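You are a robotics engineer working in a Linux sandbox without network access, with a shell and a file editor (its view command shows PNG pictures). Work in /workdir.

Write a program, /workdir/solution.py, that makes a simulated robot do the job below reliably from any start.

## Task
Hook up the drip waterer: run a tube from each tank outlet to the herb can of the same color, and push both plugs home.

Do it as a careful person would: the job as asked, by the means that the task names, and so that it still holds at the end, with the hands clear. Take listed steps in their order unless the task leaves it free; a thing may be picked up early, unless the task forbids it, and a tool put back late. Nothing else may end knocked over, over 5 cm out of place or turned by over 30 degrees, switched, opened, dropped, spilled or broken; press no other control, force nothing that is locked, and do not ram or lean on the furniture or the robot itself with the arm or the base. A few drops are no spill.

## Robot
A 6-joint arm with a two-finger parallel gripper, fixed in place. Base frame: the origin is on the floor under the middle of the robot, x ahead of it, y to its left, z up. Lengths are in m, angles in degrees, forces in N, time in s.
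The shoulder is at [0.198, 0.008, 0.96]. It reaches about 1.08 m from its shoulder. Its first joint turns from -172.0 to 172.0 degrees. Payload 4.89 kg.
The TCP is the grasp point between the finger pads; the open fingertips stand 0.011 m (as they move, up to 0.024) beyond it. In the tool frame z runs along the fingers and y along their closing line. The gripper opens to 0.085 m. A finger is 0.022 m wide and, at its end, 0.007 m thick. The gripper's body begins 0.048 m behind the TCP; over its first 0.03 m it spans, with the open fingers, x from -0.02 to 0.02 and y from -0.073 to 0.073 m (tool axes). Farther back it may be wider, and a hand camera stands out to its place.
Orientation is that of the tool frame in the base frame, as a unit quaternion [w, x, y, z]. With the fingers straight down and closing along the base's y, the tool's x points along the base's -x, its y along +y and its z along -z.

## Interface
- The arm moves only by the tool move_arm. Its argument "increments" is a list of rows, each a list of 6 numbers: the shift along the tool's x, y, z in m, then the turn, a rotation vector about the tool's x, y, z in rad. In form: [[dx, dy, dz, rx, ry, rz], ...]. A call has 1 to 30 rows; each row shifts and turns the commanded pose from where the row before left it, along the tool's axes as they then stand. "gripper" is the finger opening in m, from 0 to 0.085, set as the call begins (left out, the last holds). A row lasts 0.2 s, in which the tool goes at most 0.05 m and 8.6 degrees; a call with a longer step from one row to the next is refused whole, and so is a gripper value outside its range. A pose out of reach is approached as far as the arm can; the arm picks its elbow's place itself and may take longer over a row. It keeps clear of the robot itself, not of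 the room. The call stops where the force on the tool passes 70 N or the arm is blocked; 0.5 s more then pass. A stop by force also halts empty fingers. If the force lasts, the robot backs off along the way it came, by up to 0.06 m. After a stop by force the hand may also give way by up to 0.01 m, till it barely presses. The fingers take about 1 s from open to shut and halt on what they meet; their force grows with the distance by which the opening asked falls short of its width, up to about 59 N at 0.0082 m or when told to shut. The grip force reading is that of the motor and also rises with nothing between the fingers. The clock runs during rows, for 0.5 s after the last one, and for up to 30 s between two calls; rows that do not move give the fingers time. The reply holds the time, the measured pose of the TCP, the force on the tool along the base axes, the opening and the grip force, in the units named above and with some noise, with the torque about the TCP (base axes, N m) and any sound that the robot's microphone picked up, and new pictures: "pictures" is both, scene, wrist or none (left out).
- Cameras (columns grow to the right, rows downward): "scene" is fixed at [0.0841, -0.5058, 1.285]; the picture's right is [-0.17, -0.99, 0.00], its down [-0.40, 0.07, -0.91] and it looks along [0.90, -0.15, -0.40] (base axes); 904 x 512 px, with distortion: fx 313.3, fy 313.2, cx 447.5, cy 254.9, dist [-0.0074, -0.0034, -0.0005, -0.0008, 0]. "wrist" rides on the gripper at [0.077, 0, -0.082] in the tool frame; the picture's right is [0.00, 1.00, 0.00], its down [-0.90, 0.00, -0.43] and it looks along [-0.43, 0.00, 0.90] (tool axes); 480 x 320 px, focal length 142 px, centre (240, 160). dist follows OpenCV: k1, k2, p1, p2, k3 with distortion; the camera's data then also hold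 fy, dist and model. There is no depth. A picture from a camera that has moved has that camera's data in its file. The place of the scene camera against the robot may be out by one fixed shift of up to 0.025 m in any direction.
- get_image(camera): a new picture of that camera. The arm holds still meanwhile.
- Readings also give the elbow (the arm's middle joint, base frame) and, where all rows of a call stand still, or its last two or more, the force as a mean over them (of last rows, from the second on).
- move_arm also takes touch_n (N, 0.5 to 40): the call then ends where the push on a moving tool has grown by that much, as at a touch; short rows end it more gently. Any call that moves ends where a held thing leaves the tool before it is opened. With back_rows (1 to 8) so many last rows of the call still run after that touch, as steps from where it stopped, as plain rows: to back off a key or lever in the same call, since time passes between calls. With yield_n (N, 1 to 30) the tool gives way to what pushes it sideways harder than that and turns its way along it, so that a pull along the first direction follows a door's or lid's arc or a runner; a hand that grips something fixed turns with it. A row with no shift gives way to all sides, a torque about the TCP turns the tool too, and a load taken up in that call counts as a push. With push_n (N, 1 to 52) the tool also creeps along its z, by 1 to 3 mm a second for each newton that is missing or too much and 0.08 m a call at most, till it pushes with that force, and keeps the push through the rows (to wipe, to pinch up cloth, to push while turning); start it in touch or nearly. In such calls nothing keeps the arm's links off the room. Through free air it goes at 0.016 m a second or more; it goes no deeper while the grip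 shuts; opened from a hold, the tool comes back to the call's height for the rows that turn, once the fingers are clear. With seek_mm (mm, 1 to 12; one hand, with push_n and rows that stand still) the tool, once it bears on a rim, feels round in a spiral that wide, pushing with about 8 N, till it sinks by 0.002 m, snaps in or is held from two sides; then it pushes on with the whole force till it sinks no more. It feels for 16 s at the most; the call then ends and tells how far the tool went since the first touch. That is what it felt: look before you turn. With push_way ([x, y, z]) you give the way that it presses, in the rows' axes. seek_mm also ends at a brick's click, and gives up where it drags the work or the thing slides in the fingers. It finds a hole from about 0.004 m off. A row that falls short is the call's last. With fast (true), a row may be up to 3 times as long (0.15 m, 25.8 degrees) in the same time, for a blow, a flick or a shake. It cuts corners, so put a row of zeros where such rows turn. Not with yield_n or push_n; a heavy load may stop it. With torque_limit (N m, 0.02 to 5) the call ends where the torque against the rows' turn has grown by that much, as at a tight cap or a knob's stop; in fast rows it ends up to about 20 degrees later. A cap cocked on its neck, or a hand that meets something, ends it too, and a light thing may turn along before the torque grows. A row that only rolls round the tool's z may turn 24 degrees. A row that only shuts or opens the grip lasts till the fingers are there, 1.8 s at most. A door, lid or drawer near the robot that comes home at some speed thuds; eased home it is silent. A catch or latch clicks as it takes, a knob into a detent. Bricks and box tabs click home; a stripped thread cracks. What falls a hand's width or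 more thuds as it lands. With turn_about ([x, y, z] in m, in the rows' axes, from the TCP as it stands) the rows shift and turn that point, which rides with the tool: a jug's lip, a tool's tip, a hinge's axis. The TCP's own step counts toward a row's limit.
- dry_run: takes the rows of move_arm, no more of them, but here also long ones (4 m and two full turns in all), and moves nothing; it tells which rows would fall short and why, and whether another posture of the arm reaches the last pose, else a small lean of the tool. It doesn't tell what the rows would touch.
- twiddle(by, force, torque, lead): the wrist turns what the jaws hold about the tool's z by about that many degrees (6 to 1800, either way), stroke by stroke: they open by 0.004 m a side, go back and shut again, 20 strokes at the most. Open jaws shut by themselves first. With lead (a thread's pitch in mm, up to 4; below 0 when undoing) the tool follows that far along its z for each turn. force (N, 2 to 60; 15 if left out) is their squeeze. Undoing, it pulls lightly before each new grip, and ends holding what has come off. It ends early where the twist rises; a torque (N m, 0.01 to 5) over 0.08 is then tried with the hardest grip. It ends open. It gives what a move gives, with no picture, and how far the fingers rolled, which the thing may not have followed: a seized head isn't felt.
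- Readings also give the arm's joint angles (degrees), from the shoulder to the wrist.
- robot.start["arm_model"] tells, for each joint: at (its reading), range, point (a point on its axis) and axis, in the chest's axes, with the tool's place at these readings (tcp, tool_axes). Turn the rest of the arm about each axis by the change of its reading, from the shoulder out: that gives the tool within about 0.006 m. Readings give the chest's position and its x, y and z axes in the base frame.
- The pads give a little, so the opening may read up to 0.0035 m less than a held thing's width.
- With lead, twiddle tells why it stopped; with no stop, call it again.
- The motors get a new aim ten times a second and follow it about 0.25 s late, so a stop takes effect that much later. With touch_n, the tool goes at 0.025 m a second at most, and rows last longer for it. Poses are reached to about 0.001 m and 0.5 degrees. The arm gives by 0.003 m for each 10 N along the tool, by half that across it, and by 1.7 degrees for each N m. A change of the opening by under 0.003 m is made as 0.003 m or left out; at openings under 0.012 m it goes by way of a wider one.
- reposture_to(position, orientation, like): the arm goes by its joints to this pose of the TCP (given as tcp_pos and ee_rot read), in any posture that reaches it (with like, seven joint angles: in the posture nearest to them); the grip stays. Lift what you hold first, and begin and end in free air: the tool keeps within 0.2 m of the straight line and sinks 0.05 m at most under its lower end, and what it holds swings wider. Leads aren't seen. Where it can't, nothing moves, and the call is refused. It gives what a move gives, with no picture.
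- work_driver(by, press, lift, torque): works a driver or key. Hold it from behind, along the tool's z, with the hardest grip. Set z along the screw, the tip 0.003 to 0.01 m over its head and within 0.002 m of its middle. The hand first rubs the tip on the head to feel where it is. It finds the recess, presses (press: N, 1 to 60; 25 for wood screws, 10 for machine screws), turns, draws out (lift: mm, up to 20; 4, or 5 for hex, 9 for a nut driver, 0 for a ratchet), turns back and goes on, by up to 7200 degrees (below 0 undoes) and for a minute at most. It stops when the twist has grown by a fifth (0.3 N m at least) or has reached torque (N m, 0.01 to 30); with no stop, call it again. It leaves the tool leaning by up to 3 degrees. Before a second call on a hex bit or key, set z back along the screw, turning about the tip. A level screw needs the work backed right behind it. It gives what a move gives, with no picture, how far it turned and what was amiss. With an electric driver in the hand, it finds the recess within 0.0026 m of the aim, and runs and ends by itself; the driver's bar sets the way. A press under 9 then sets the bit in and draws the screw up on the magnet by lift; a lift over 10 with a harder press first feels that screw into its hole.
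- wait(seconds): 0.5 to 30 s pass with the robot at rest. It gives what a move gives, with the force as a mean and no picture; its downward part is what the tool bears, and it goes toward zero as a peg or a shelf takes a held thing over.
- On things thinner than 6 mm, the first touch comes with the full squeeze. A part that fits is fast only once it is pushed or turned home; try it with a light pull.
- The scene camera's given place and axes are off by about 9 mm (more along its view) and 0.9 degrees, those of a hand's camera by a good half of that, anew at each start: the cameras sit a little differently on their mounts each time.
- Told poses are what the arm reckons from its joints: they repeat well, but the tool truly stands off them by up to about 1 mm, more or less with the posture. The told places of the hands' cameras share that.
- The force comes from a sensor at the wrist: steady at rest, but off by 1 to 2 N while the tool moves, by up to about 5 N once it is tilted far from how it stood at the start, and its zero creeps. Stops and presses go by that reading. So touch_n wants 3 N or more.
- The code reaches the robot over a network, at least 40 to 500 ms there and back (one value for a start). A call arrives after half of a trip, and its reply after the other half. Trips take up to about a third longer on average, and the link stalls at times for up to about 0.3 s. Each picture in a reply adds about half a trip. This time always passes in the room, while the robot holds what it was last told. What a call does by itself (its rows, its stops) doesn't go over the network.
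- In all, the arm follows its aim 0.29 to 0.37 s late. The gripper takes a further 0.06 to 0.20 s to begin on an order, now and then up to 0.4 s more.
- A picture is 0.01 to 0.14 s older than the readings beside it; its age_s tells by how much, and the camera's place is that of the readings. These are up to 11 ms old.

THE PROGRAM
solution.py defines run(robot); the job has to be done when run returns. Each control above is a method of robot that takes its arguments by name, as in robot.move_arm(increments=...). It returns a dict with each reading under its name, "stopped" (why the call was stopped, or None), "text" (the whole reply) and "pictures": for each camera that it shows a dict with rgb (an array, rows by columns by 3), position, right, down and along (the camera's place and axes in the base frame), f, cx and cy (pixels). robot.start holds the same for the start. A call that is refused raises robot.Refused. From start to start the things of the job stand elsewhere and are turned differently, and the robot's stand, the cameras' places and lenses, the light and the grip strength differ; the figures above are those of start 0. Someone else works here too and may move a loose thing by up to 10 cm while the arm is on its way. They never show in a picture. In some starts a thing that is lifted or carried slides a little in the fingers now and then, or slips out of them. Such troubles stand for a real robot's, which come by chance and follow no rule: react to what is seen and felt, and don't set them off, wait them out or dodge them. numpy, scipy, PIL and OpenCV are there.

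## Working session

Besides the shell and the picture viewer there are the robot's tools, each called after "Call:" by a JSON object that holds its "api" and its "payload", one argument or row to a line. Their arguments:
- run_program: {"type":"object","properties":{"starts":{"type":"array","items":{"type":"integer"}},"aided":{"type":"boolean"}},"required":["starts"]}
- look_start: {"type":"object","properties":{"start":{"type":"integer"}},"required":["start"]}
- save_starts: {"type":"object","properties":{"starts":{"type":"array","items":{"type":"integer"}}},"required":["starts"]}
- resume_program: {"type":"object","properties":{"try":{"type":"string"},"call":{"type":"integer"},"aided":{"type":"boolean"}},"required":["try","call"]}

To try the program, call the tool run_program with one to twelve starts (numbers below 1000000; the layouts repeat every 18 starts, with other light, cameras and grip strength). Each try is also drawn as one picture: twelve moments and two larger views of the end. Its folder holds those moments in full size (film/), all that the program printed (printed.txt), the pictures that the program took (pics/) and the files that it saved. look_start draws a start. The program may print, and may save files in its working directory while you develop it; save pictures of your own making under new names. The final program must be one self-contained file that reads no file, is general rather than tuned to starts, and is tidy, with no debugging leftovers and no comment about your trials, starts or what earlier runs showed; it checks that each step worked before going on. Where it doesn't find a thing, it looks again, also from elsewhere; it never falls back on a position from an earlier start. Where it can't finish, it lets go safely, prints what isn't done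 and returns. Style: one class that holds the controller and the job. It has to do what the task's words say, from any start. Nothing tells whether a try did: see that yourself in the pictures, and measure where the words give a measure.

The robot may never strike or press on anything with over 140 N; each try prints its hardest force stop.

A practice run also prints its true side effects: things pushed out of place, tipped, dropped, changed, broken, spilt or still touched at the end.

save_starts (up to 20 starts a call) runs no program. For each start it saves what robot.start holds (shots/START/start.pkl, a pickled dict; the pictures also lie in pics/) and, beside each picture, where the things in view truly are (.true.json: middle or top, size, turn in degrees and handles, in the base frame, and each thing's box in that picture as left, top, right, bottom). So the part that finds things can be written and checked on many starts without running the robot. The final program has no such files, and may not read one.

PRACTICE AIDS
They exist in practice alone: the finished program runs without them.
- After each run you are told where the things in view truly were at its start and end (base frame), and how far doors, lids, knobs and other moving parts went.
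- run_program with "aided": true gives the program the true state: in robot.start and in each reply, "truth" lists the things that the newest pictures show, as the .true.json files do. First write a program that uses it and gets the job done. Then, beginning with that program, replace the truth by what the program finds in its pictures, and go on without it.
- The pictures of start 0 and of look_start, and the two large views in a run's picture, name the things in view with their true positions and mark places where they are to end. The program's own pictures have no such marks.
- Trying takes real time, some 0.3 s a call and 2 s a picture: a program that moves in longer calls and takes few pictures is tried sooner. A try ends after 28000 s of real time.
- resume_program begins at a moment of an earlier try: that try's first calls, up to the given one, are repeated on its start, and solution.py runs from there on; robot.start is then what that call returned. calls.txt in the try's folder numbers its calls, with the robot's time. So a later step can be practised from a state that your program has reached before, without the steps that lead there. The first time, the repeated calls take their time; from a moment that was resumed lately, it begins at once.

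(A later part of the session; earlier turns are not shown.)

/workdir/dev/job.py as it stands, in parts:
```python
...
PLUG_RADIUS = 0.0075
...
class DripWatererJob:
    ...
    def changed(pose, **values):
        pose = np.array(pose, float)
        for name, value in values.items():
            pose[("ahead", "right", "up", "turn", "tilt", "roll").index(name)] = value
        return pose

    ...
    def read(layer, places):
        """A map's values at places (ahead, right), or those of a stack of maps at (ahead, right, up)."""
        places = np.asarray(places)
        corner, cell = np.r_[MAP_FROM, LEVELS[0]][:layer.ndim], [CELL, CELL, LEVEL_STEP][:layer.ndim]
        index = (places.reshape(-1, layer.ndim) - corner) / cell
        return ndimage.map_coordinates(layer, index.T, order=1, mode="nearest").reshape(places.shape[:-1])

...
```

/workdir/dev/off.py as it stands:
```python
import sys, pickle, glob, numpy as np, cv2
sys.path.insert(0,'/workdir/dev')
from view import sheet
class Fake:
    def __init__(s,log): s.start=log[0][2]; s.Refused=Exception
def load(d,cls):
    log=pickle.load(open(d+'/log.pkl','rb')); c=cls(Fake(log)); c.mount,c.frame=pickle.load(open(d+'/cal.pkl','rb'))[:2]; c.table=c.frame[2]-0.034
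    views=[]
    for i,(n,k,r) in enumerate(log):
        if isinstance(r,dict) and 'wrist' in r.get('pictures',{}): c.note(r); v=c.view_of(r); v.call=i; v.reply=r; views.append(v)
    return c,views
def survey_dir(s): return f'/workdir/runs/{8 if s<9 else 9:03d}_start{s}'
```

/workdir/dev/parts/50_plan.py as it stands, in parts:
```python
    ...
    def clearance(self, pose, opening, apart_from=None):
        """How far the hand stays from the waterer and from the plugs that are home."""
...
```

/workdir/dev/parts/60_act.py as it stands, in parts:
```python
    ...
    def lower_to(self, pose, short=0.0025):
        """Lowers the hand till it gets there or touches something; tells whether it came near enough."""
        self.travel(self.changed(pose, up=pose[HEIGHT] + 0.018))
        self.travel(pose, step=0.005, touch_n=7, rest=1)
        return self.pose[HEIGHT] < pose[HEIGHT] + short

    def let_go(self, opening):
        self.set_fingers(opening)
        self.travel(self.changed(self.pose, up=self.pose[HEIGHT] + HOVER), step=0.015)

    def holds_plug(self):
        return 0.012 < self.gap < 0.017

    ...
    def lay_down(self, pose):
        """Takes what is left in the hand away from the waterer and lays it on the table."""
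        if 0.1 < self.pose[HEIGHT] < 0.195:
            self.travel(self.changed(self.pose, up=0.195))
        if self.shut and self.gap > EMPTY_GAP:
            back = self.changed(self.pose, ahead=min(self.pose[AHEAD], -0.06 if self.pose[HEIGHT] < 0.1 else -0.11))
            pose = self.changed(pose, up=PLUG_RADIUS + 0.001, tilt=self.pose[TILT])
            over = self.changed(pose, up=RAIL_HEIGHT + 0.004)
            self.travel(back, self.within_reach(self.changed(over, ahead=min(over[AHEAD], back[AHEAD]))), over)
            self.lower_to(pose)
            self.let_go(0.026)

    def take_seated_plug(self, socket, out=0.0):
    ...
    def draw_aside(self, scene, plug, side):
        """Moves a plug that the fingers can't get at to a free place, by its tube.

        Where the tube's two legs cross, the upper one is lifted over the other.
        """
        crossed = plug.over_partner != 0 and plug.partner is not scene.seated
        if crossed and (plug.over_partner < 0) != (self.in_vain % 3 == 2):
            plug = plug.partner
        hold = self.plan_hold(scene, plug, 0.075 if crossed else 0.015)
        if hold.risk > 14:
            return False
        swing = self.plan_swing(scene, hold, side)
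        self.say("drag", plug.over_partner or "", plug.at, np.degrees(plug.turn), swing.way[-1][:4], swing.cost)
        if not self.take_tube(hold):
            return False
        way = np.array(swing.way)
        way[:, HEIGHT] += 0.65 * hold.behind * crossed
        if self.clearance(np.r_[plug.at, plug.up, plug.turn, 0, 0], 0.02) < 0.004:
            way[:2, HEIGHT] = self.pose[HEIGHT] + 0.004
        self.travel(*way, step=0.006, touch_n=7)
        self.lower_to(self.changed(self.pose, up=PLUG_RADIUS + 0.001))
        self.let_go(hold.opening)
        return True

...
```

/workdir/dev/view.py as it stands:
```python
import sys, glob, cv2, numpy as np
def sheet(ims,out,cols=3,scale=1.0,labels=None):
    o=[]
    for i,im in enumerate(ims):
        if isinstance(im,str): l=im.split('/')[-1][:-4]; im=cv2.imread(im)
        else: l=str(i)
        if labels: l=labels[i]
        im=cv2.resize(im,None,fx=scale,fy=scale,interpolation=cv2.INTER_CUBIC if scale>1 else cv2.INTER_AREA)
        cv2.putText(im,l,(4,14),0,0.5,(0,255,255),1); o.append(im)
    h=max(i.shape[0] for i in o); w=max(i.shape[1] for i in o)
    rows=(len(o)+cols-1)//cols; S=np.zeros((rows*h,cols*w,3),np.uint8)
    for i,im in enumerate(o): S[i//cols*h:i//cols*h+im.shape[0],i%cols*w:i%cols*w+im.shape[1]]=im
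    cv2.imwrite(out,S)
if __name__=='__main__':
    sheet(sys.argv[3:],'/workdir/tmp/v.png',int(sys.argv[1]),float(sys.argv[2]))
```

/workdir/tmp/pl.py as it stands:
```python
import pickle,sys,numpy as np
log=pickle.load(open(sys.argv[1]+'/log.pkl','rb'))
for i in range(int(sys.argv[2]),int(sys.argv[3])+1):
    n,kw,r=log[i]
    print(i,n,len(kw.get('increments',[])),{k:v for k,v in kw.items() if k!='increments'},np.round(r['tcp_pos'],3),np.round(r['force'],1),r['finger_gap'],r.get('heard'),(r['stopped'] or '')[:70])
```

```bash
cd /workdir; awk -F'[][]' '$2>=235 && $2<=300' runs/053_start2012/out.txt | cut -c1-170; python3 tmp/pl.py runs/053_start2012 268 282; echo; awk -F'[][]' '$2>=160 && $2<=210' runs/053_start2026/out.txt | cut -c1-170;  python3 tmp/pl.py runs/053_start2026 178 190
```

```text
[237]  seated gap 0.0144
[239]   pull 0.0141 pop None
[241] STOPPED [-0.08   0.066  0.068  0.     0.314  0.   ] [-5.5 -3.8 -1.3] stopped in row 5: the force on the tool changed by as much a
[242] STOPPED [-0.081  0.066  0.069  0.     0.314  0.   ] [-5.3 -3.7 -1.5] stopped in row 2: the force on the tool changed by as much a
[244] STOPPED [-0.086  0.071  0.07   0.     0.292  0.   ] [-5.  -4.6 -1.4] stopped in row 3: the force on the tool changed by as much a
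[246] STOPPED [-0.087  0.071  0.069  0.     0.292  0.   ] [-4.6 -4.2 -0.7] stopped in row 2: the force on the tool changed by as much a
[248] STOPPED [-0.098  0.075  0.063  0.     0.292  0.   ] [-5.1 -6.4 -1.9] stopped in row 2: the force on the tool changed by as much a
[261] look 10 costs [12. 13. 11. 14.] doubt [0.2 0.2 0.  0. ] top [0.009 0.009 0.007 0.007] under [((-0.05), (-0.09)), ((-0.05), (-0.09)), ((-0.05), (-0.09)), ((-0.09), (
[272] look 10 costs [13. 12. 13. 10. 14.] doubt [0.4 0.4 0.  0.  0. ] top [0.01  0.009 0.006 0.007 0.006] under [((-0.05), (-0.09)), ((-0.05), (-0.09)), ((-0.05), (-0.09)
[272] START 4 2.4289 under 0
[272] pick [-0.084  0.073] 0.0075 [ 3.432 18.     0.   ] 0.03 0.3251
[277]  gap 0.0037 [-2.4 -0.4  1.6]
[279] FAILED to take the plug
[288] look 10 costs [13. 12. 11. 15.] doubt [0.4 0.4 0.  0. ] top [0.009 0.009 0.007 0.006] under [((-0.05), (-0.09)), ((-0.05), (-0.09)), ((-0.05), (-0.09)), ((-0.09), (
[299] look 10 costs [12. 12. 13. 11. 13.] doubt [0.4 0.4 0.  0.  0. ] top [0.009 0.009 0.006 0.007 0.006] under [((-0.05), (-0.09)), ((-0.05), (-0.09)), ((-0.05), (-0.09)
[299] wished [-0.06   0.058] 2.0017 8.48 best [-0.136  0.014] 8.5045
[299] drag  [-0.06   0.058] -12.0 [-0.158  0.104  0.023  0.025] 0.9713
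[299] hold [-0.095  0.065  0.007 -0.221  0.     0.   ] 0.038 0.2816 0.018
268 move_arm 6 {'pictures': 'wrist', 'gripper': 0.016} [ 0.236 -0.418  0.869] [-1.1 -0.2  0. ] 0.0155 None 
269 move_arm 6 {'pictures': 'wrist', 'gripper': 0.016} [ 0.118 -0.395  0.887] [ 0.4 -0.5  0. ] 0.0155 None 
270 move_arm 8 {'pictures': 'wrist', 'gripper': 0.016} [ 0.086 -0.571  0.909] [-0.4  0.3  0. ] 0.0155 None 
271 move_arm 16 {'pictures': 'none', 'touch_n': 7} [ 0.101 -0.425  0.908] [-1.3 -0.4  0.4] 0.0155 None 
272 move_arm 2 {'pictures': 'none'} [ 0.1   -0.421  0.908] [-0.8 -0.4  0.7] 0.0155 None 
273 move_arm 10 {'pictures': 'none', 'gripper': 0.03} [ 0.374 -0.416  0.908] [-1.7 -0.2  1.1] 0.0296 None 
274 move_arm 10 {'pictures': 'wrist', 'touch_n': 15} [ 0.374 -0.482  0.801] [-1.8  0.2  0.5] 0.0296 None 
275 move_arm 1 {'pictures': 'none', 'touch_n': 15} [ 0.374 -0.483  0.785] [-1.6 -0.2  1.2] 0.0296 None 
276 move_arm 5 {'pictures': 'none', 'touch_n': 7} [ 0.374 -0.483  0.767] [-1.9 -0.6  2.3] 0.0296 None 
277 move_arm 4 {'pictures': 'none', 'gripper': 0.0} [ 0.375 -0.486  0.772] [-2.4 -0.4  1.6] 0.0037 None stopped in row 2: the force on the tool passed its limit at 70 N (the 
278 move_arm 4 {'pictures': 'none', 'gripper': 0.03} [ 0.375 -0.486  0.772] [-1.   0.4  0.9] 0.0296 None 
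279 move_arm 3 {'pictures': 'none', 'touch_n': 15} [ 0.374 -0.483  0.801] [-1.3 -0.2  0.4] 0.0296 None 
280 move_arm 8 {'pictures': 'none', 'touch_n': 7} [ 0.374 -0.408  0.802] [-1.6 -1.   0.4] 0.0296 None 
281 move_arm 5 {'pictures': 'none'} [ 0.374 -0.408  0.909] [-1.8 -0.5  0.4] 0.0296 None 
282 move_arm 8 {'pictures': 'wrist', 'gripper': 0.016} [ 0.156 -0.43   0.908] [-0.4 -0.1  0. ] 0.0155 None 

[160]   push 38.7208 2.8664 [-38.721  -0.677  -1.06 ] snap 0.0147
[165]   pushed snap
[176] look 9 costs [18. 14. 11.  9. 10.] doubt [0.  0.1 0.1 0.  0. ] top [0.033 0.009 0.008 0.006 0.007] under [((-0.05), (-0.08)), ((-0.05), (-0.08)), ((-0.08), (-0.05))
[176] FORCED UNPLUG 5
[176] unplug 4
[182]  seated gap 0.0145
[184]   pull 0.0145 pop stopped in row 13: the force on the tool passed its limit at 71 N (the readings are from after the stop); the commanded pose is now the measured o
[187] STOPPED [-0.073  0.065  0.068  0.     0.314  0.   ] [ 1.6 -2.1 -2. ] stopped in row 4: the force on the tool changed by as much a
[188] UNHOOK 0 0.0 [0.409 0.29  0.066]
[197] SEATS [ 6.185 -0.412  0.206  1.006  1.211] [0.888 0.898 0.881 0.92  0.896]
[197] PRESS again 4 0.0062
[203]  seated gap 0.0147
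[204]   push -0.0 -6.7346 [0. 0. 0.] None 0.0147
[205]   push 11.7489 -6.5347 [-11.749   1.023   2.64 ] None 0.0147
[206]   push 21.2594 -5.4348 [-21.259   0.524   3.65 ] None 0.0147
[207]   push 29.9094 -3.9349 [-29.909   0.533   2.91 ] None 0.0147
[208]   push 32.2396 0.065 [-32.24    0.346   1.06 ] snap 0.0147
178 move_arm 12 {'pictures': 'none', 'gripper': 0.028} [0.569 0.131 0.829] [-1.4  0.7  0.1] 0.0285 None 
179 move_arm 9 {'pictures': 'wrist', 'touch_n': 15} [0.707 0.13  0.829] [-2.8  0.6 -0.4] 0.0285 None 
180 move_arm 1 {'pictures': 'none', 'touch_n': 15} [0.707 0.131 0.812] [-1.7  0.9  0.5] 0.0285 None 
181 move_arm 5 {'pictures': 'none', 'touch_n': 7} [0.706 0.13  0.793] [-1.7  0.2  1.5] 0.0285 None 
182 move_arm 4 {'pictures': 'none', 'gripper': 0.0} [0.706 0.131 0.793] [-5.2  0.2  0.8] 0.0145 None 
183 move_arm 2 {'pictures': 'none'} [0.706 0.131 0.793] [-5.   0.5  0.8] 0.0145 None 
184 move_arm 16 {'pictures': 'none'} [0.692 0.13  0.793] [-17.   -0.3  -0.3] 0.0145 pop stopped in row 13: the force on the tool passed its limit at 71 N (the
185 move_arm 4 {'pictures': 'none', 'gripper': 0.028} [0.692 0.131 0.793] [-1.5  0.4  0.1] 0.028 None 
186 move_arm 3 {'pictures': 'none', 'touch_n': 15} [0.676 0.13  0.83 ] [-1.3  0.4 -1.4] 0.028 None 
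187 move_arm 12 {'pictures': 'none', 'touch_n': 7} [0.644 0.13  0.828] [ 1.6 -2.1 -2. ] 0.028 None stopped in row 4: the force on the tool changed by as much as was aske
188 move_arm 7 {'pictures': 'none', 'touch_n': 12} [0.659 0.131 0.829] [-1.6  0.7 -0.4] 0.028 None 
189 move_arm 3 {'pictures': 'none', 'touch_n': 12} [0.66  0.129 0.851] [ 2.1 -3.3 -4.9] 0.028 None 
190 move_arm 11 {'pictures': 'none', 'touch_n': 7} [0.558 0.132 0.854] [-1.   0.9 -0.1] 0.028 None 
```

```bash
cd /workdir; grep -E 'SEATS|PRESS|LEFT|FAILED|pop' runs/053_start2016/out.txt | cut -c1-250; python3 - <<'E'
import pickle,numpy as np
log=pickle.load(open('runs/053_start2016/log.pkl','rb'))
for n,kw,r in log[::-1]:
    if r.get('truth'):
        for t in r['truth']:
            print({k:(np.round(v,4).tolist() if isinstance(v,(list,float)) and k!='handles' else v) for k,v in t.items() if k not in('box',)})
        break
E
cat dev/judge.py | head -60
```

```text
[172]   pull 0.0147 pop None
[639]   pull 0.0147 pop None
[871] SEATS [ 1.655  0.621 -0.552  0.414 -0.413 -3.308  2.067  2.723  2.118  2.221 -0.606  0.403  0.302  0.302] [0.843 0.866 0.914 0.762 0.92  0.784 0.895 0.887 0.843 0.875 0.922 0.916 0.895 0.891]
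{'name': 'drip tube', 'centre': [0.652, -0.191, 0.842], 'corners': [[0.649, -0.114, 0.774], [0.615, -0.141, 0.794], [0.728, -0.24, 0.893], [0.749, -0.241, 0.897]], 'top_z': 0.897}
{'name': 'tube plug', 'centre': [0.77, -0.241, 0.898], 'size': [0.015, 0.015, 0.044], 'yaw': -91.0, 'tilt': 91, 'foot_top_z': [0.888, 0.907]}
{'name': 'tube plug', 'centre': [0.67, -0.113, 0.774], 'size': [0.015, 0.015, 0.044], 'yaw': -89.0, 'tilt': 89, 'foot_top_z': [0.766, 0.782]}
{'name': 'drip tube', 'centre': [0.652, -0.114, 0.838], 'corners': [[0.627, -0.065, 0.846], [0.615, -0.168, 0.783], [0.649, -0.177, 0.774], [0.749, -0.113, 0.897]], 'top_z': 0.897}
{'name': 'tube plug', 'centre': [0.77, -0.113, 0.898], 'size': [0.015, 0.015, 0.044], 'yaw': -90.0, 'tilt': 91, 'foot_top_z': [0.889, 0.907]}
{'name': 'tube plug', 'centre': [0.67, -0.177, 0.774], 'size': [0.015, 0.015, 0.044], 'yaw': -90.0, 'tilt': 90, 'foot_top_z': [0.766, 0.782]}
{'name': 'drip tube', 'centre': [0.656, -0.444, 0.837], 'corners': [[0.619, -0.403, 0.843], [0.622, -0.494, 0.773], [0.749, -0.432, 0.899], [0.749, -0.432, 0.899]], 'top_z': 0.899}
{'name': 'tube plug', 'centre': [0.667, -0.498, 0.774], 'size': [0.015, 0.015, 0.044], 'yaw': -88.0, 'tilt': 92, 'foot_top_z': [0.765, 0.782]}
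{'name': 'tube plug', 'centre': [0.77, -0.433, 0.898], 'size': [0.015, 0.015, 0.044], 'yaw': -91.0, 'tilt': 89, 'foot_top_z': [0.889, 0.907]}
{'name': 'drip tube', 'centre': [0.665, -0.341, 0.825], 'corners': [[0.649, -0.241, 0.774], [0.629, -0.252, 0.778], [0.642, -0.388, 0.812], [0.749, -0.369, 0.897]], 'top_z': 0.897}
{'name': 'tube plug', 'centre': [0.67, -0.241, 0.774], 'size': [0.015, 0.015, 0.044], 'yaw': -90.0, 'tilt': 90, 'foot_top_z': [0.765, 0.783]}
{'name': 'tube plug', 'centre': [0.77, -0.369, 0.898], 'size': [0.015, 0.015, 0.044], 'yaw': -89.0, 'tilt': 91, 'foot_top_z': [0.889, 0.907]}
{'name': 'drip tube', 'centre': [0.638, -0.216, 0.83], 'corners': [[0.611, -0.175, 0.827], [0.588, -0.216, 0.819], [0.649, -0.305, 0.774], [0.749, -0.177, 0.899]], 'top_z': 0.899}
{'name': 'tube plug', 'centre': [0.77, -0.177, 0.898], 'size': [0.015, 0.015, 0.044], 'yaw': -90.0, 'tilt': 89, 'foot_top_z': [0.888, 0.909]}
{'name': 'tube plug', 'centre': [0.67, -0.305, 0.774], 'size': [0.015, 0.015, 0.044], 'yaw': -91.0, 'tilt': 90, 'foot_top_z': [0.766, 0.782]}
{'name': 'drip tube', 'centre': [0.676, -0.469, 0.818], 'corners': [[0.649, -0.369, 0.774], [0.632, -0.379, 0.775], [0.671, -0.518, 0.851], [0.748, -0.497, 0.898]], 'top_z': 0.898}
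import sys; sys.path.insert(0,'/workdir/dev')
from off import *; from job import *
OUT={0:9,1:7,2:11,3:8,4:13,5:10,6:12}
for d in sys.argv[1:]:
    log=pickle.load(open(d+'/log.pkl','rb')); j=DripWatererJob(Fake(log)); j.mount,j.frame=pickle.load(open(d+'/cal.pkl','rb'))[:2]
    if j.frame is None: print(d,'no frame'); continue
    seats=np.array([j.seat(k) for k in range(14)]); pairs={}
    for n,k,r in [x for x in log if x[2].get('pictures')]:
        T=r.get('truth',[])
        for i,t in enumerate(T[:-2]):
            if t['name']=='drip tube' and T[i+1]['name']==T[i+2]['name']=='tube plug':
                P=[j.local(np.array(T[i+x]['centre'])) for x in (1,2)]; s=[int(np.argmin(np.linalg.norm(seats-p,axis=1))) for p in P]
                e=[np.linalg.norm(seats[a]-p) for a,p in zip(s,P)]
                if max(e)<0.01: pairs[min(s)]=(max(s),max(e))
    bad=[c for c in pairs if OUT.get(c)!=pairs[c][0] or pairs[c][1]>0.005]
    hard=[(i,r['stopped'][-90:][:0]+r['stopped'].split('limit at ')[1].split(' ')[0]) for i,(n,k,r) in enumerate(log) if 'passed its limit' in str(r.get('stopped'))]
    heard=[(i,r['heard']) for i,(n,k,r) in enumerate(log) if r.get('heard') and r['heard']!='snap']
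    left=[i for i,(n,k,r) in enumerate(log) if r.get('stopped') and not any(w in r['stopped'] for w in ('sank','passed its limit','changed by as much'))]
    print(d[5:],'calls',len(log),'pairs seen',len(pairs),'bad',bad,'hard',hard,'heard',heard,'other',[(i,log[i][2]['stopped'][15:55]) for i in left])
```

```bash
cd /workdir; grep -n -A14 -E 'before 6 ' runs/053_start2016/out.txt | cut -c1-150 | tail -50; python3 - <<'E'
import pickle,numpy as np
log=pickle.load(open('runs/053_start2016/log.pkl','rb'))
last=None
for i,(n,kw,r) in enumerate(log):
    if r.get('pictures') and r.get('truth'):
        for t in r['truth']:
            if t['name']=='tube plug' and np.linalg.norm(np.array(t['centre'])-[0.668,-0.498,0.774])<0.012:
                if t['centre']!=last: print(i,t['centre'],t['yaw'],t['tilt'])
                last=t['centre']
print([(i,r['heard']) for i,(n,k,r) in enumerate(log) if r.get('heard')])
E
```

```text
274:[786]  before 6 0.0147 0.916 -10.0 2.4
275-[786]  corrected [-0.001  0.    -0.005] 28.0
276-[789]   seek  it sank and bears again, or is held from  [-3.567  0.769  4.753] [0.0036, -0.0002, 0.0036]
277-[789]   push 0.9203 -4.4838 [-0.92  -0.118 -0.36 ] None 0.0147
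278-[790]   push 12.5537 -4.2836 [-12.554  -1.376   1.06 ] None 0.0147
279-[791]   push 20.5455 -2.9838 [-20.546  -2.025   1.39 ] None 0.0147
280-[792]   push 27.9048 -1.7836 [-27.905  -1.765   0.12 ] None 0.0147
281-[793]   push 37.6378 -1.5833 [-37.638  -2.859   1.1  ] None 0.0147
282-[794]   push 48.082 -1.1836 [-48.082  -0.691   0.63 ] None 0.0147
283-[798]   pushed None
284-[801]   regrip 0.0147
285-[801]   push -0.0788 -5.8852 [ 0.079 -0.43   0.17 ] None 0.0147
286-[802]   push 10.225 -5.6846 [-10.225  -1.843   1.44 ] None 0.0147
287-[803]   push 18.7733 -4.4846 [-18.773  -1.22    0.64 ] None 0.0147
288-[804]   push 28.2232 -3.0844 [-28.223  -1.144   0.05 ] None 0.0147
816 [0.668, -0.498, 0.774] -88.0 92
850 [0.667, -0.498, 0.773] -88.0 92
866 [0.667, -0.498, 0.774] -88.0 92
[(37, 'snap'), (64, 'snap'), (91, 'snap'), (120, 'snap'), (149, 'snap'), (172, 'pop'), (228, 'snap'), (299, 'snap'), (346, 'snap'), (375, 'snap'), (439, 'snap'), (569, 'snap'), (617, 'snap'), (639, 'pop'), (711, 'snap'), (740, 'snap'), (807, 'snap'), (859, 'snap')]
```

```bash
cd /workdir; sed -n 288,296p runs/053_start2016/out.txt | cut -c1-150; python3 - <<'E'
import re
p='dev/parts/60_act.py'; s=open(p).read()
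s=s.replace('''    def holds_plug(self):
''','''    def set_down(self, pose):
        """Leaves a plug on the table. The fingers open wide, or its tube may turn it and wedge it between them."""
        self.lower_to(pose)
        self.let_go(0.055 if self.clearance(self.pose, 0.055) > 0.004 else 0.032)

    def holds_plug(self):
''')
s=s.replace('''            self.lower_to(pose)
            self.let_go(0.026)
''','''            self.set_down(pose)
''')
s=s.replace('''        self.lower_to(self.changed(self.pose, up=PLUG_RADIUS + 0.001))
        self.let_go(0.026)
''','''        self.set_down(self.changed(self.pose, up=PLUG_RADIUS + 0.001))
''')
open(p,'w').write(s)
E
grep -n set_down dev/parts/*; cat dev/rexp.sh dev/resume.sh dev/fresume.sh dev/tail_dev.py; ls runs/053_start2020/state_5*; ls runs/053_start2026/state_5*
```

```text
[804]   push 28.2232 -3.0844 [-28.223  -1.144   0.05 ] None 0.0147
[805]   push 35.5341 -2.2838 [-35.534  -1.485   0.25 ] None 0.0147
[806]   push 44.8764 -1.8833 [-44.876  -2.33    0.55 ] None 0.0147
[807]   push 44.7562 2.4164 [-44.756   1.49   -1.09 ] snap 0.0147
[811]   pushed snap
[822] look 1 costs [27.] doubt [0.] top [0.034] under []
[822] FINISH 6 [-0.14   0.116] 0.0008 under 0
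[822]  risk inf
[822] drag -0.0099 [-0.14   0.116] -120.0 [-0.076  0.173  0.023  1.445] 8.554
dev/parts/60_act.py:63:    def set_down(self, pose):
dev/parts/60_act.py:256:            self.set_down(pose)
dev/parts/60_act.py:369:        self.set_down(self.changed(self.pose, up=PLUG_RADIUS + 0.001))
#!/bin/bash
# dev/rexp.sh rundir call expfile: solution.py runs experiment(job) from the checkpoint of that run
cd /workdir && dev/resume.sh $1 $2 && sed -i 's/^        job.work()$/        experiment(job)/' solution.py && cat >> solution.py <<EOT

def plugs_true(job, reply):
    return [job.local(np.array(t['centre'])) for t in reply.get('truth', []) if t['name'] == 'tube plug']
EOT
cat $3 >> solution.py; python3 -m py_compile solution.py
#!/bin/bash
# dev/resume.sh rundir call [max_calls]: solution.py goes on from the checkpoint of that run
cd /workdir && cat dev/parts/*.py dev/tail_dev.py > solution.py && cat >> solution.py <<EOT

def run(robot):
    L = Logged(robot)
    job = DripWatererJob.__new__(DripWatererJob)
    job.robot = L
    job.__dict__.update(pickle.load(open('/workdir/$1/state_%03d.pkl' % $2, 'rb')))
    job.first_call = $2; job.max_calls = ${3:-700}
    job.note(robot.start)
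    try:
        job.work()
    except Exception:
        job.say(traceback.format_exc().replace("\n", " | ")); print(traceback.format_exc()[-300:])
    finally:
        pickle.dump(L.log, open('log.pkl', 'wb')); pickle.dump((job.mount, job.frame), open('cal.pkl', 'wb'))
EOT
python3 -m py_compile solution.py
#!/bin/bash
# dev/fresume.sh statefile "filled" expfile: goes on from a moment of a try that has no checkpoints of its own
cd /workdir && cat dev/parts/*.py dev/tail_dev.py > solution.py && cat >> solution.py <<EOT

def run(robot):
    from scipy.optimize import least_squares as lsq
    L = Logged(robot)
    job = DripWatererJob.__new__(DripWatererJob)
    job.robot = L
    job.__dict__.update(pickle.load(open('/workdir/$1', 'rb')))
    job.filled = set($2); job.setbacks = []; job.strangers = []; job.in_vain = 0; job.last_can = None; job.flanks = set()
    job.note(robot.start)
    def miss(p):
        pos, axes = job.tool_at(p)
        return np.r_[pos - job.pos, 0.1 * (axes - job.axes).ravel()]
    job.pose = lsq(miss, np.r_[job.local(job.pos), 0, 0.1, 0]).x
    job.say("pose", job.pose)
    try:
        experiment(job)
    except Exception:
        job.say(traceback.format_exc().replace("\n", " | ")); print(traceback.format_exc()[-300:])
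    finally:
        pickle.dump(L.log, open('log.pkl', 'wb')); pickle.dump((job.mount, job.frame), open('cal.pkl', 'wb'))
EOT
cat $3 >> solution.py; python3 -m py_compile solution.py

    def say(self, *words):
        with np.printoptions(precision=3, suppress=True, linewidth=220):
            words = [round(float(w), 4) if isinstance(w, (float, np.floating)) else w for w in words]
            text = " ".join(str(w) for w in words).replace("np.float64", "").replace("array", "").replace("\n", "")
        print(f"[{len(getattr(self.robot, 'log', [0])) - 1}]", text, file=open("out.txt", "a"))

    def show(self, scene):
        V = scene.views
        w = sum(v.sharp * (self.lay_flat(v, v.open, 0.003) + 1e-3) for v in V) + 1e-9
        im = sum(self.lay_flat(v, v.rgb, 0.003) * (v.sharp * (self.lay_flat(v, v.open, 0.003) + 1e-3))[..., None] for v in V) / w[..., None]
        im = np.uint8(im[..., ::-1]).copy()
        px = lambda p: np.int32(np.round((np.asarray(p)[..., :2] - MAP_FROM) / CELL * 16))[..., ::-1]
        plugs = ([scene.seated] if scene.seated else []) + list(scene.loose)
        cols = [(0, 255, 0), (255, 0, 0), (0, 255, 255), (255, 0, 255), (255, 255, 0), (0, 128, 255), (255, 255, 255)]
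        done = []
        for p in plugs:
            if p.partner is not None and not any(q is p.partner for q in done):
                cv2.polylines(im, [px(p.course)], False, (0, 0, 255) if p is scene.seated else cols[len(done) % 7], 1, cv2.LINE_AA, 4)
                done.append(p)
        for p in scene.loose:
            cv2.line(im, px(p.at), px(p.at + .022 * self.unit(p.turn)), (0, 0, 255) if p.up < 0.008 else (255, 0, 255), 1 if p.partner else 3, cv2.LINE_AA, 4)
        n = len(getattr(self.robot, 'log', [0])) - 1
        scene.picture = im[::-1][25:345, 25:-25].copy()
        if hasattr(self.robot, 'log'):
            cv2.imwrite(f"map_{n:03d}.png", scene.picture)
            self.say("look", len(scene.loose), "costs", np.round([p.cost for p in done]), "doubt", np.round([p.doubt for p in done], 1), "top", np.round([p.course[:, 2].max() for p in done], 3), "under", [(round(t.line[:, 1].mean(), 2), round(o.line[:, 1].mean(), 2)) for t in scene.tubes for o in t.lies_under])

    def checkpoint(self):
        n = len(self.robot.log) - 1 + getattr(self, 'first_call', 0)
        state = {k: v for k, v in self.__dict__.items() if k not in ('robot', 'first_call')}
        state['strangers'] = [(Rec(at=p.at, turn=p.turn), o) for p, o in self.strangers]
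        pickle.dump(state, open(f'state_{n:03d}.pkl', 'wb'))
        if len(self.robot.log) > getattr(self, 'max_calls', 1150): raise LookupError('too many calls')


import pickle, time, traceback


class Logged:
    def __init__(s, robot):
        s.robot = robot; s.start = robot.start; s.Refused = robot.Refused; s.log = [('start', {}, robot.start)]

    def __getattr__(s, name):
        def call(**kw):
            r = getattr(s.robot, name)(**kw); s.log.append((name, kw, r)); return r
        return call


def run(robot):
    L = Logged(robot)
    job = DripWatererJob(L)
    try:
        job.work()
    except Exception:
        job.say(traceback.format_exc().replace("\n", " | ")); print(traceback.format_exc()[-300:])
    finally:
        pickle.dump(L.log, open('log.pkl', 'wb')); pickle.dump((job.mount, job.frame), open('cal.pkl', 'wb'))
runs/053_start2020/state_503.pkl
runs/053_start2020/state_511.pkl
runs/053_start2020/state_543.pkl
runs/053_start2020/state_568.pkl
runs/053_start2020/state_597.pkl
runs/053_start2026/state_510.pkl
runs/053_start2026/state_538.pkl
```

```bash
cd /workdir; dev/resume.sh runs/053_start2020 543 45; head -3 runs/053_start2020/calls.txt
```

```text
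1 3.4 s move_arm
2 5.6 s move_arm
3 8.3 s move_arm
```

Call:
{"api": "resume_program", "payload": {
  "try": "053_start2020",
  "call": 543,
  "aided": true
}}

```text
start 2020: the program ran to its end; ended at 1809 s after 82 calls; force stops 0; side effects: none; picture: runs/054_start2020/film.png
truly, at the start (base frame, m): drip tube middle [0.673, 0.21, 0.743]; tube plug middle [0.779, 0.196, 0.747], turned -108.0 degrees; tube plug middle [0.767, 0.158, 0.747], turned -108.0 degrees; drip tube middle [0.586, -0.007, 0.743]; tube plug middle [0.676, 0.051, 0.747], turned -68.0 degrees; tube plug middle [0.691, 0.014, 0.747], turned -68.0 degrees; drip tube middle [0.55, -0.111, 0.743]; tube plug middle [0.634, -0.044, 0.747], turned -63.0 degrees; tube plug middle [0.653, -0.08, 0.747], turned -63.0 degrees; drip tube middle [0.532, -0.196, 0.744]; tube plug middle [0.619, -0.134, 0.747], turned -64.0 degrees; tube plug middle [0.63, -0.157, 0.748], turned -58.0 degrees; drip tube middle [0.567, -0.221, 0.744]; tube plug middle [0.674, -0.218, 0.747], turned -99.0 degrees; tube plug middle [0.669, -0.254, 0.747], turned -98.0 degrees; drip tube middle [0.564, -0.349, 0.745]
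truly, at the end (base frame, m): drip tube middle [0.705, -0.043, 0.838]; tube plug middle [0.82, -0.091, 0.898], turned -91.0 degrees; tube plug middle [0.72, 0.037, 0.774], turned -89.0 degrees; drip tube middle [0.703, 0.036, 0.84]; tube plug middle [0.82, 0.037, 0.898], turned -90.0 degrees; tube plug middle [0.72, -0.027, 0.774], turned -90.0 degrees; drip tube middle [0.664, -0.429, 0.745]; tube plug middle [0.536, -0.52, 0.75], turned 115.0 degrees; tube plug middle [0.67, -0.272, 0.747], turned 11.0 degrees; drip tube middle [0.702, -0.083, 0.853]; tube plug middle [0.82, -0.027, 0.898], turned 90.0 degrees; tube plug middle [0.72, -0.155, 0.774], turned 89.0 degrees; drip tube middle [0.707, -0.192, 0.832]; tube plug middle [0.72, -0.091, 0.774], turned -89.0 degrees; tube plug middle [0.82, -0.219, 0.898], turned -90.0 degrees; drip tube middle [0.607, 0.067, 0.744]
Stopped: too many calls
Not done: cans [5, 6, 7], counted from the left, are not hooked up.
```

```bash
cd /workdir; cut -c1-160 runs/054_start2020/out.txt | head -20; python3 tmp/pl.py runs/054_start2020 20 36; python3 dev/view.py 2 0.7 runs/054_start2020/map_*.png
```

```text
[9] look 6 costs [10. 28. 14.] doubt [0. 0. 0.] top [0.007 0.019 0.009] under [((0.19), (0.13)), ((0.27), (0.13))]
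[9] PULL [-0.058  0.176] 0.0 2.449
[9] pick [-0.058  0.176] 0.0075 [-12.  15.   0.] 0.03 2.449
[14]  gap 0.0148 [-0.57  0.2  -0.11]
[18] lane [-0.14 -0.04] [-0.14 -0.34] 3.968
[23] STOPPED [-0.14  -0.34   0.013 -1.571  0.     0.   ] [-0.8  1.3  0.1] stopped in row 5: the force on the tool changed by as much a
[34] look 5 costs [11. 28.] doubt [0. 0.] top [0.007 0.02 ] under []
[45] look 5 costs [11. 25.] doubt [0. 0.] top [0.007 0.02 ] under []
[53] look 5 costs [11. 28.] doubt [0. 0.] top [0.007 0.018] under []
[64] look 5 costs [10. 26.] doubt [0. 0.] top [0.007 0.019] under []
[64] PULL [-0.147 -0.335] 0.0 0.1138
[64] pick [-0.147 -0.335] 0.0125 [-21.741   0.      0.   ] 0.03 0.1138
[69]  gap 0.0148 [-1.14  1.64  0.33]
[73] lane [-0.14 -0.04] [-0.14 -0.34] 3.953
[80] Traceback (most recent call last): |   File "solution.py", line 1793, in work |     done = (self.frame is not None or self.survey()) and self.hook_up_all()
20 move_arm 30 {'pictures': 'none'} [0.59  0.097 0.952] [-0.3  1.   0.4] 0.0148 None 
21 move_arm 16 {'pictures': 'none'} [0.591 0.182 0.797] [-1.   0.9 -0.8] 0.0148 None 
22 move_arm 1 {'pictures': 'none'} [0.59  0.183 0.784] [-0.6  0.5  0.1] 0.0148 None 
23 move_arm 5 {'pictures': 'none', 'touch_n': 7} [0.59  0.184 0.77 ] [-0.8  1.3  0.1] 0.0148 None stopped in row 5: the force on the tool changed by as much as was aske
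24 move_arm 4 {'pictures': 'none', 'gripper': 0.055} [0.59  0.184 0.77 ] [-1.1  1.3 -0.4] 0.0556 None 
25 move_arm 3 {'pictures': 'none'} [0.59  0.184 0.805] [-1.8  1.1 -0.4] 0.0556 None 
26 move_arm 8 {'pictures': 'none', 'touch_n': 7} [0.511 0.184 0.805] [-0.6  0.4 -0.7] 0.0556 None 
27 move_arm 5 {'pictures': 'none'} [0.509 0.184 0.907] [-1.3  0.6 -0.5] 0.0556 None 
28 move_arm 15 {'pictures': 'wrist', 'gripper': 0.016} [0.583 0.138 0.909] [-0.5  1.3 -0.4] 0.0164 None 
29 move_arm 6 {'pictures': 'wrist', 'gripper': 0.016} [ 0.545 -0.007  0.908] [-0.1  0.7  0.1] 0.0164 None 
30 move_arm 6 {'pictures': 'wrist', 'gripper': 0.016} [ 0.583 -0.152  0.908] [-1.  -0.2  0. ] 0.0164 None 
31 move_arm 6 {'pictures': 'wrist', 'gripper': 0.016} [ 0.544 -0.296  0.908] [-1.4  1.1 -0.3] 0.0164 None 
32 move_arm 6 {'pictures': 'wrist', 'gripper': 0.016} [ 0.583 -0.442  0.908] [-1.2  0.8 -0.2] 0.0164 None 
33 move_arm 2 {'pictures': 'none', 'touch_n': 7} [ 0.564 -0.442  0.909] [-0.5  0.8 -0.3] 0.0164 None 
34 move_arm 2 {'pictures': 'none'} [ 0.563 -0.442  0.909] [-0.5 -0.2 -1.1] 0.0164 None 
35 move_arm 2 {'pictures': 'none'} [ 0.562 -0.442  0.908] [-0.7  0.2 -0.3] 0.0164 None 
36 move_arm 8 {'pictures': 'wrist', 'gripper': 0.016} [ 0.723 -0.512  0.909] [-1.   0.8 -0.2] 0.0164 None 
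```

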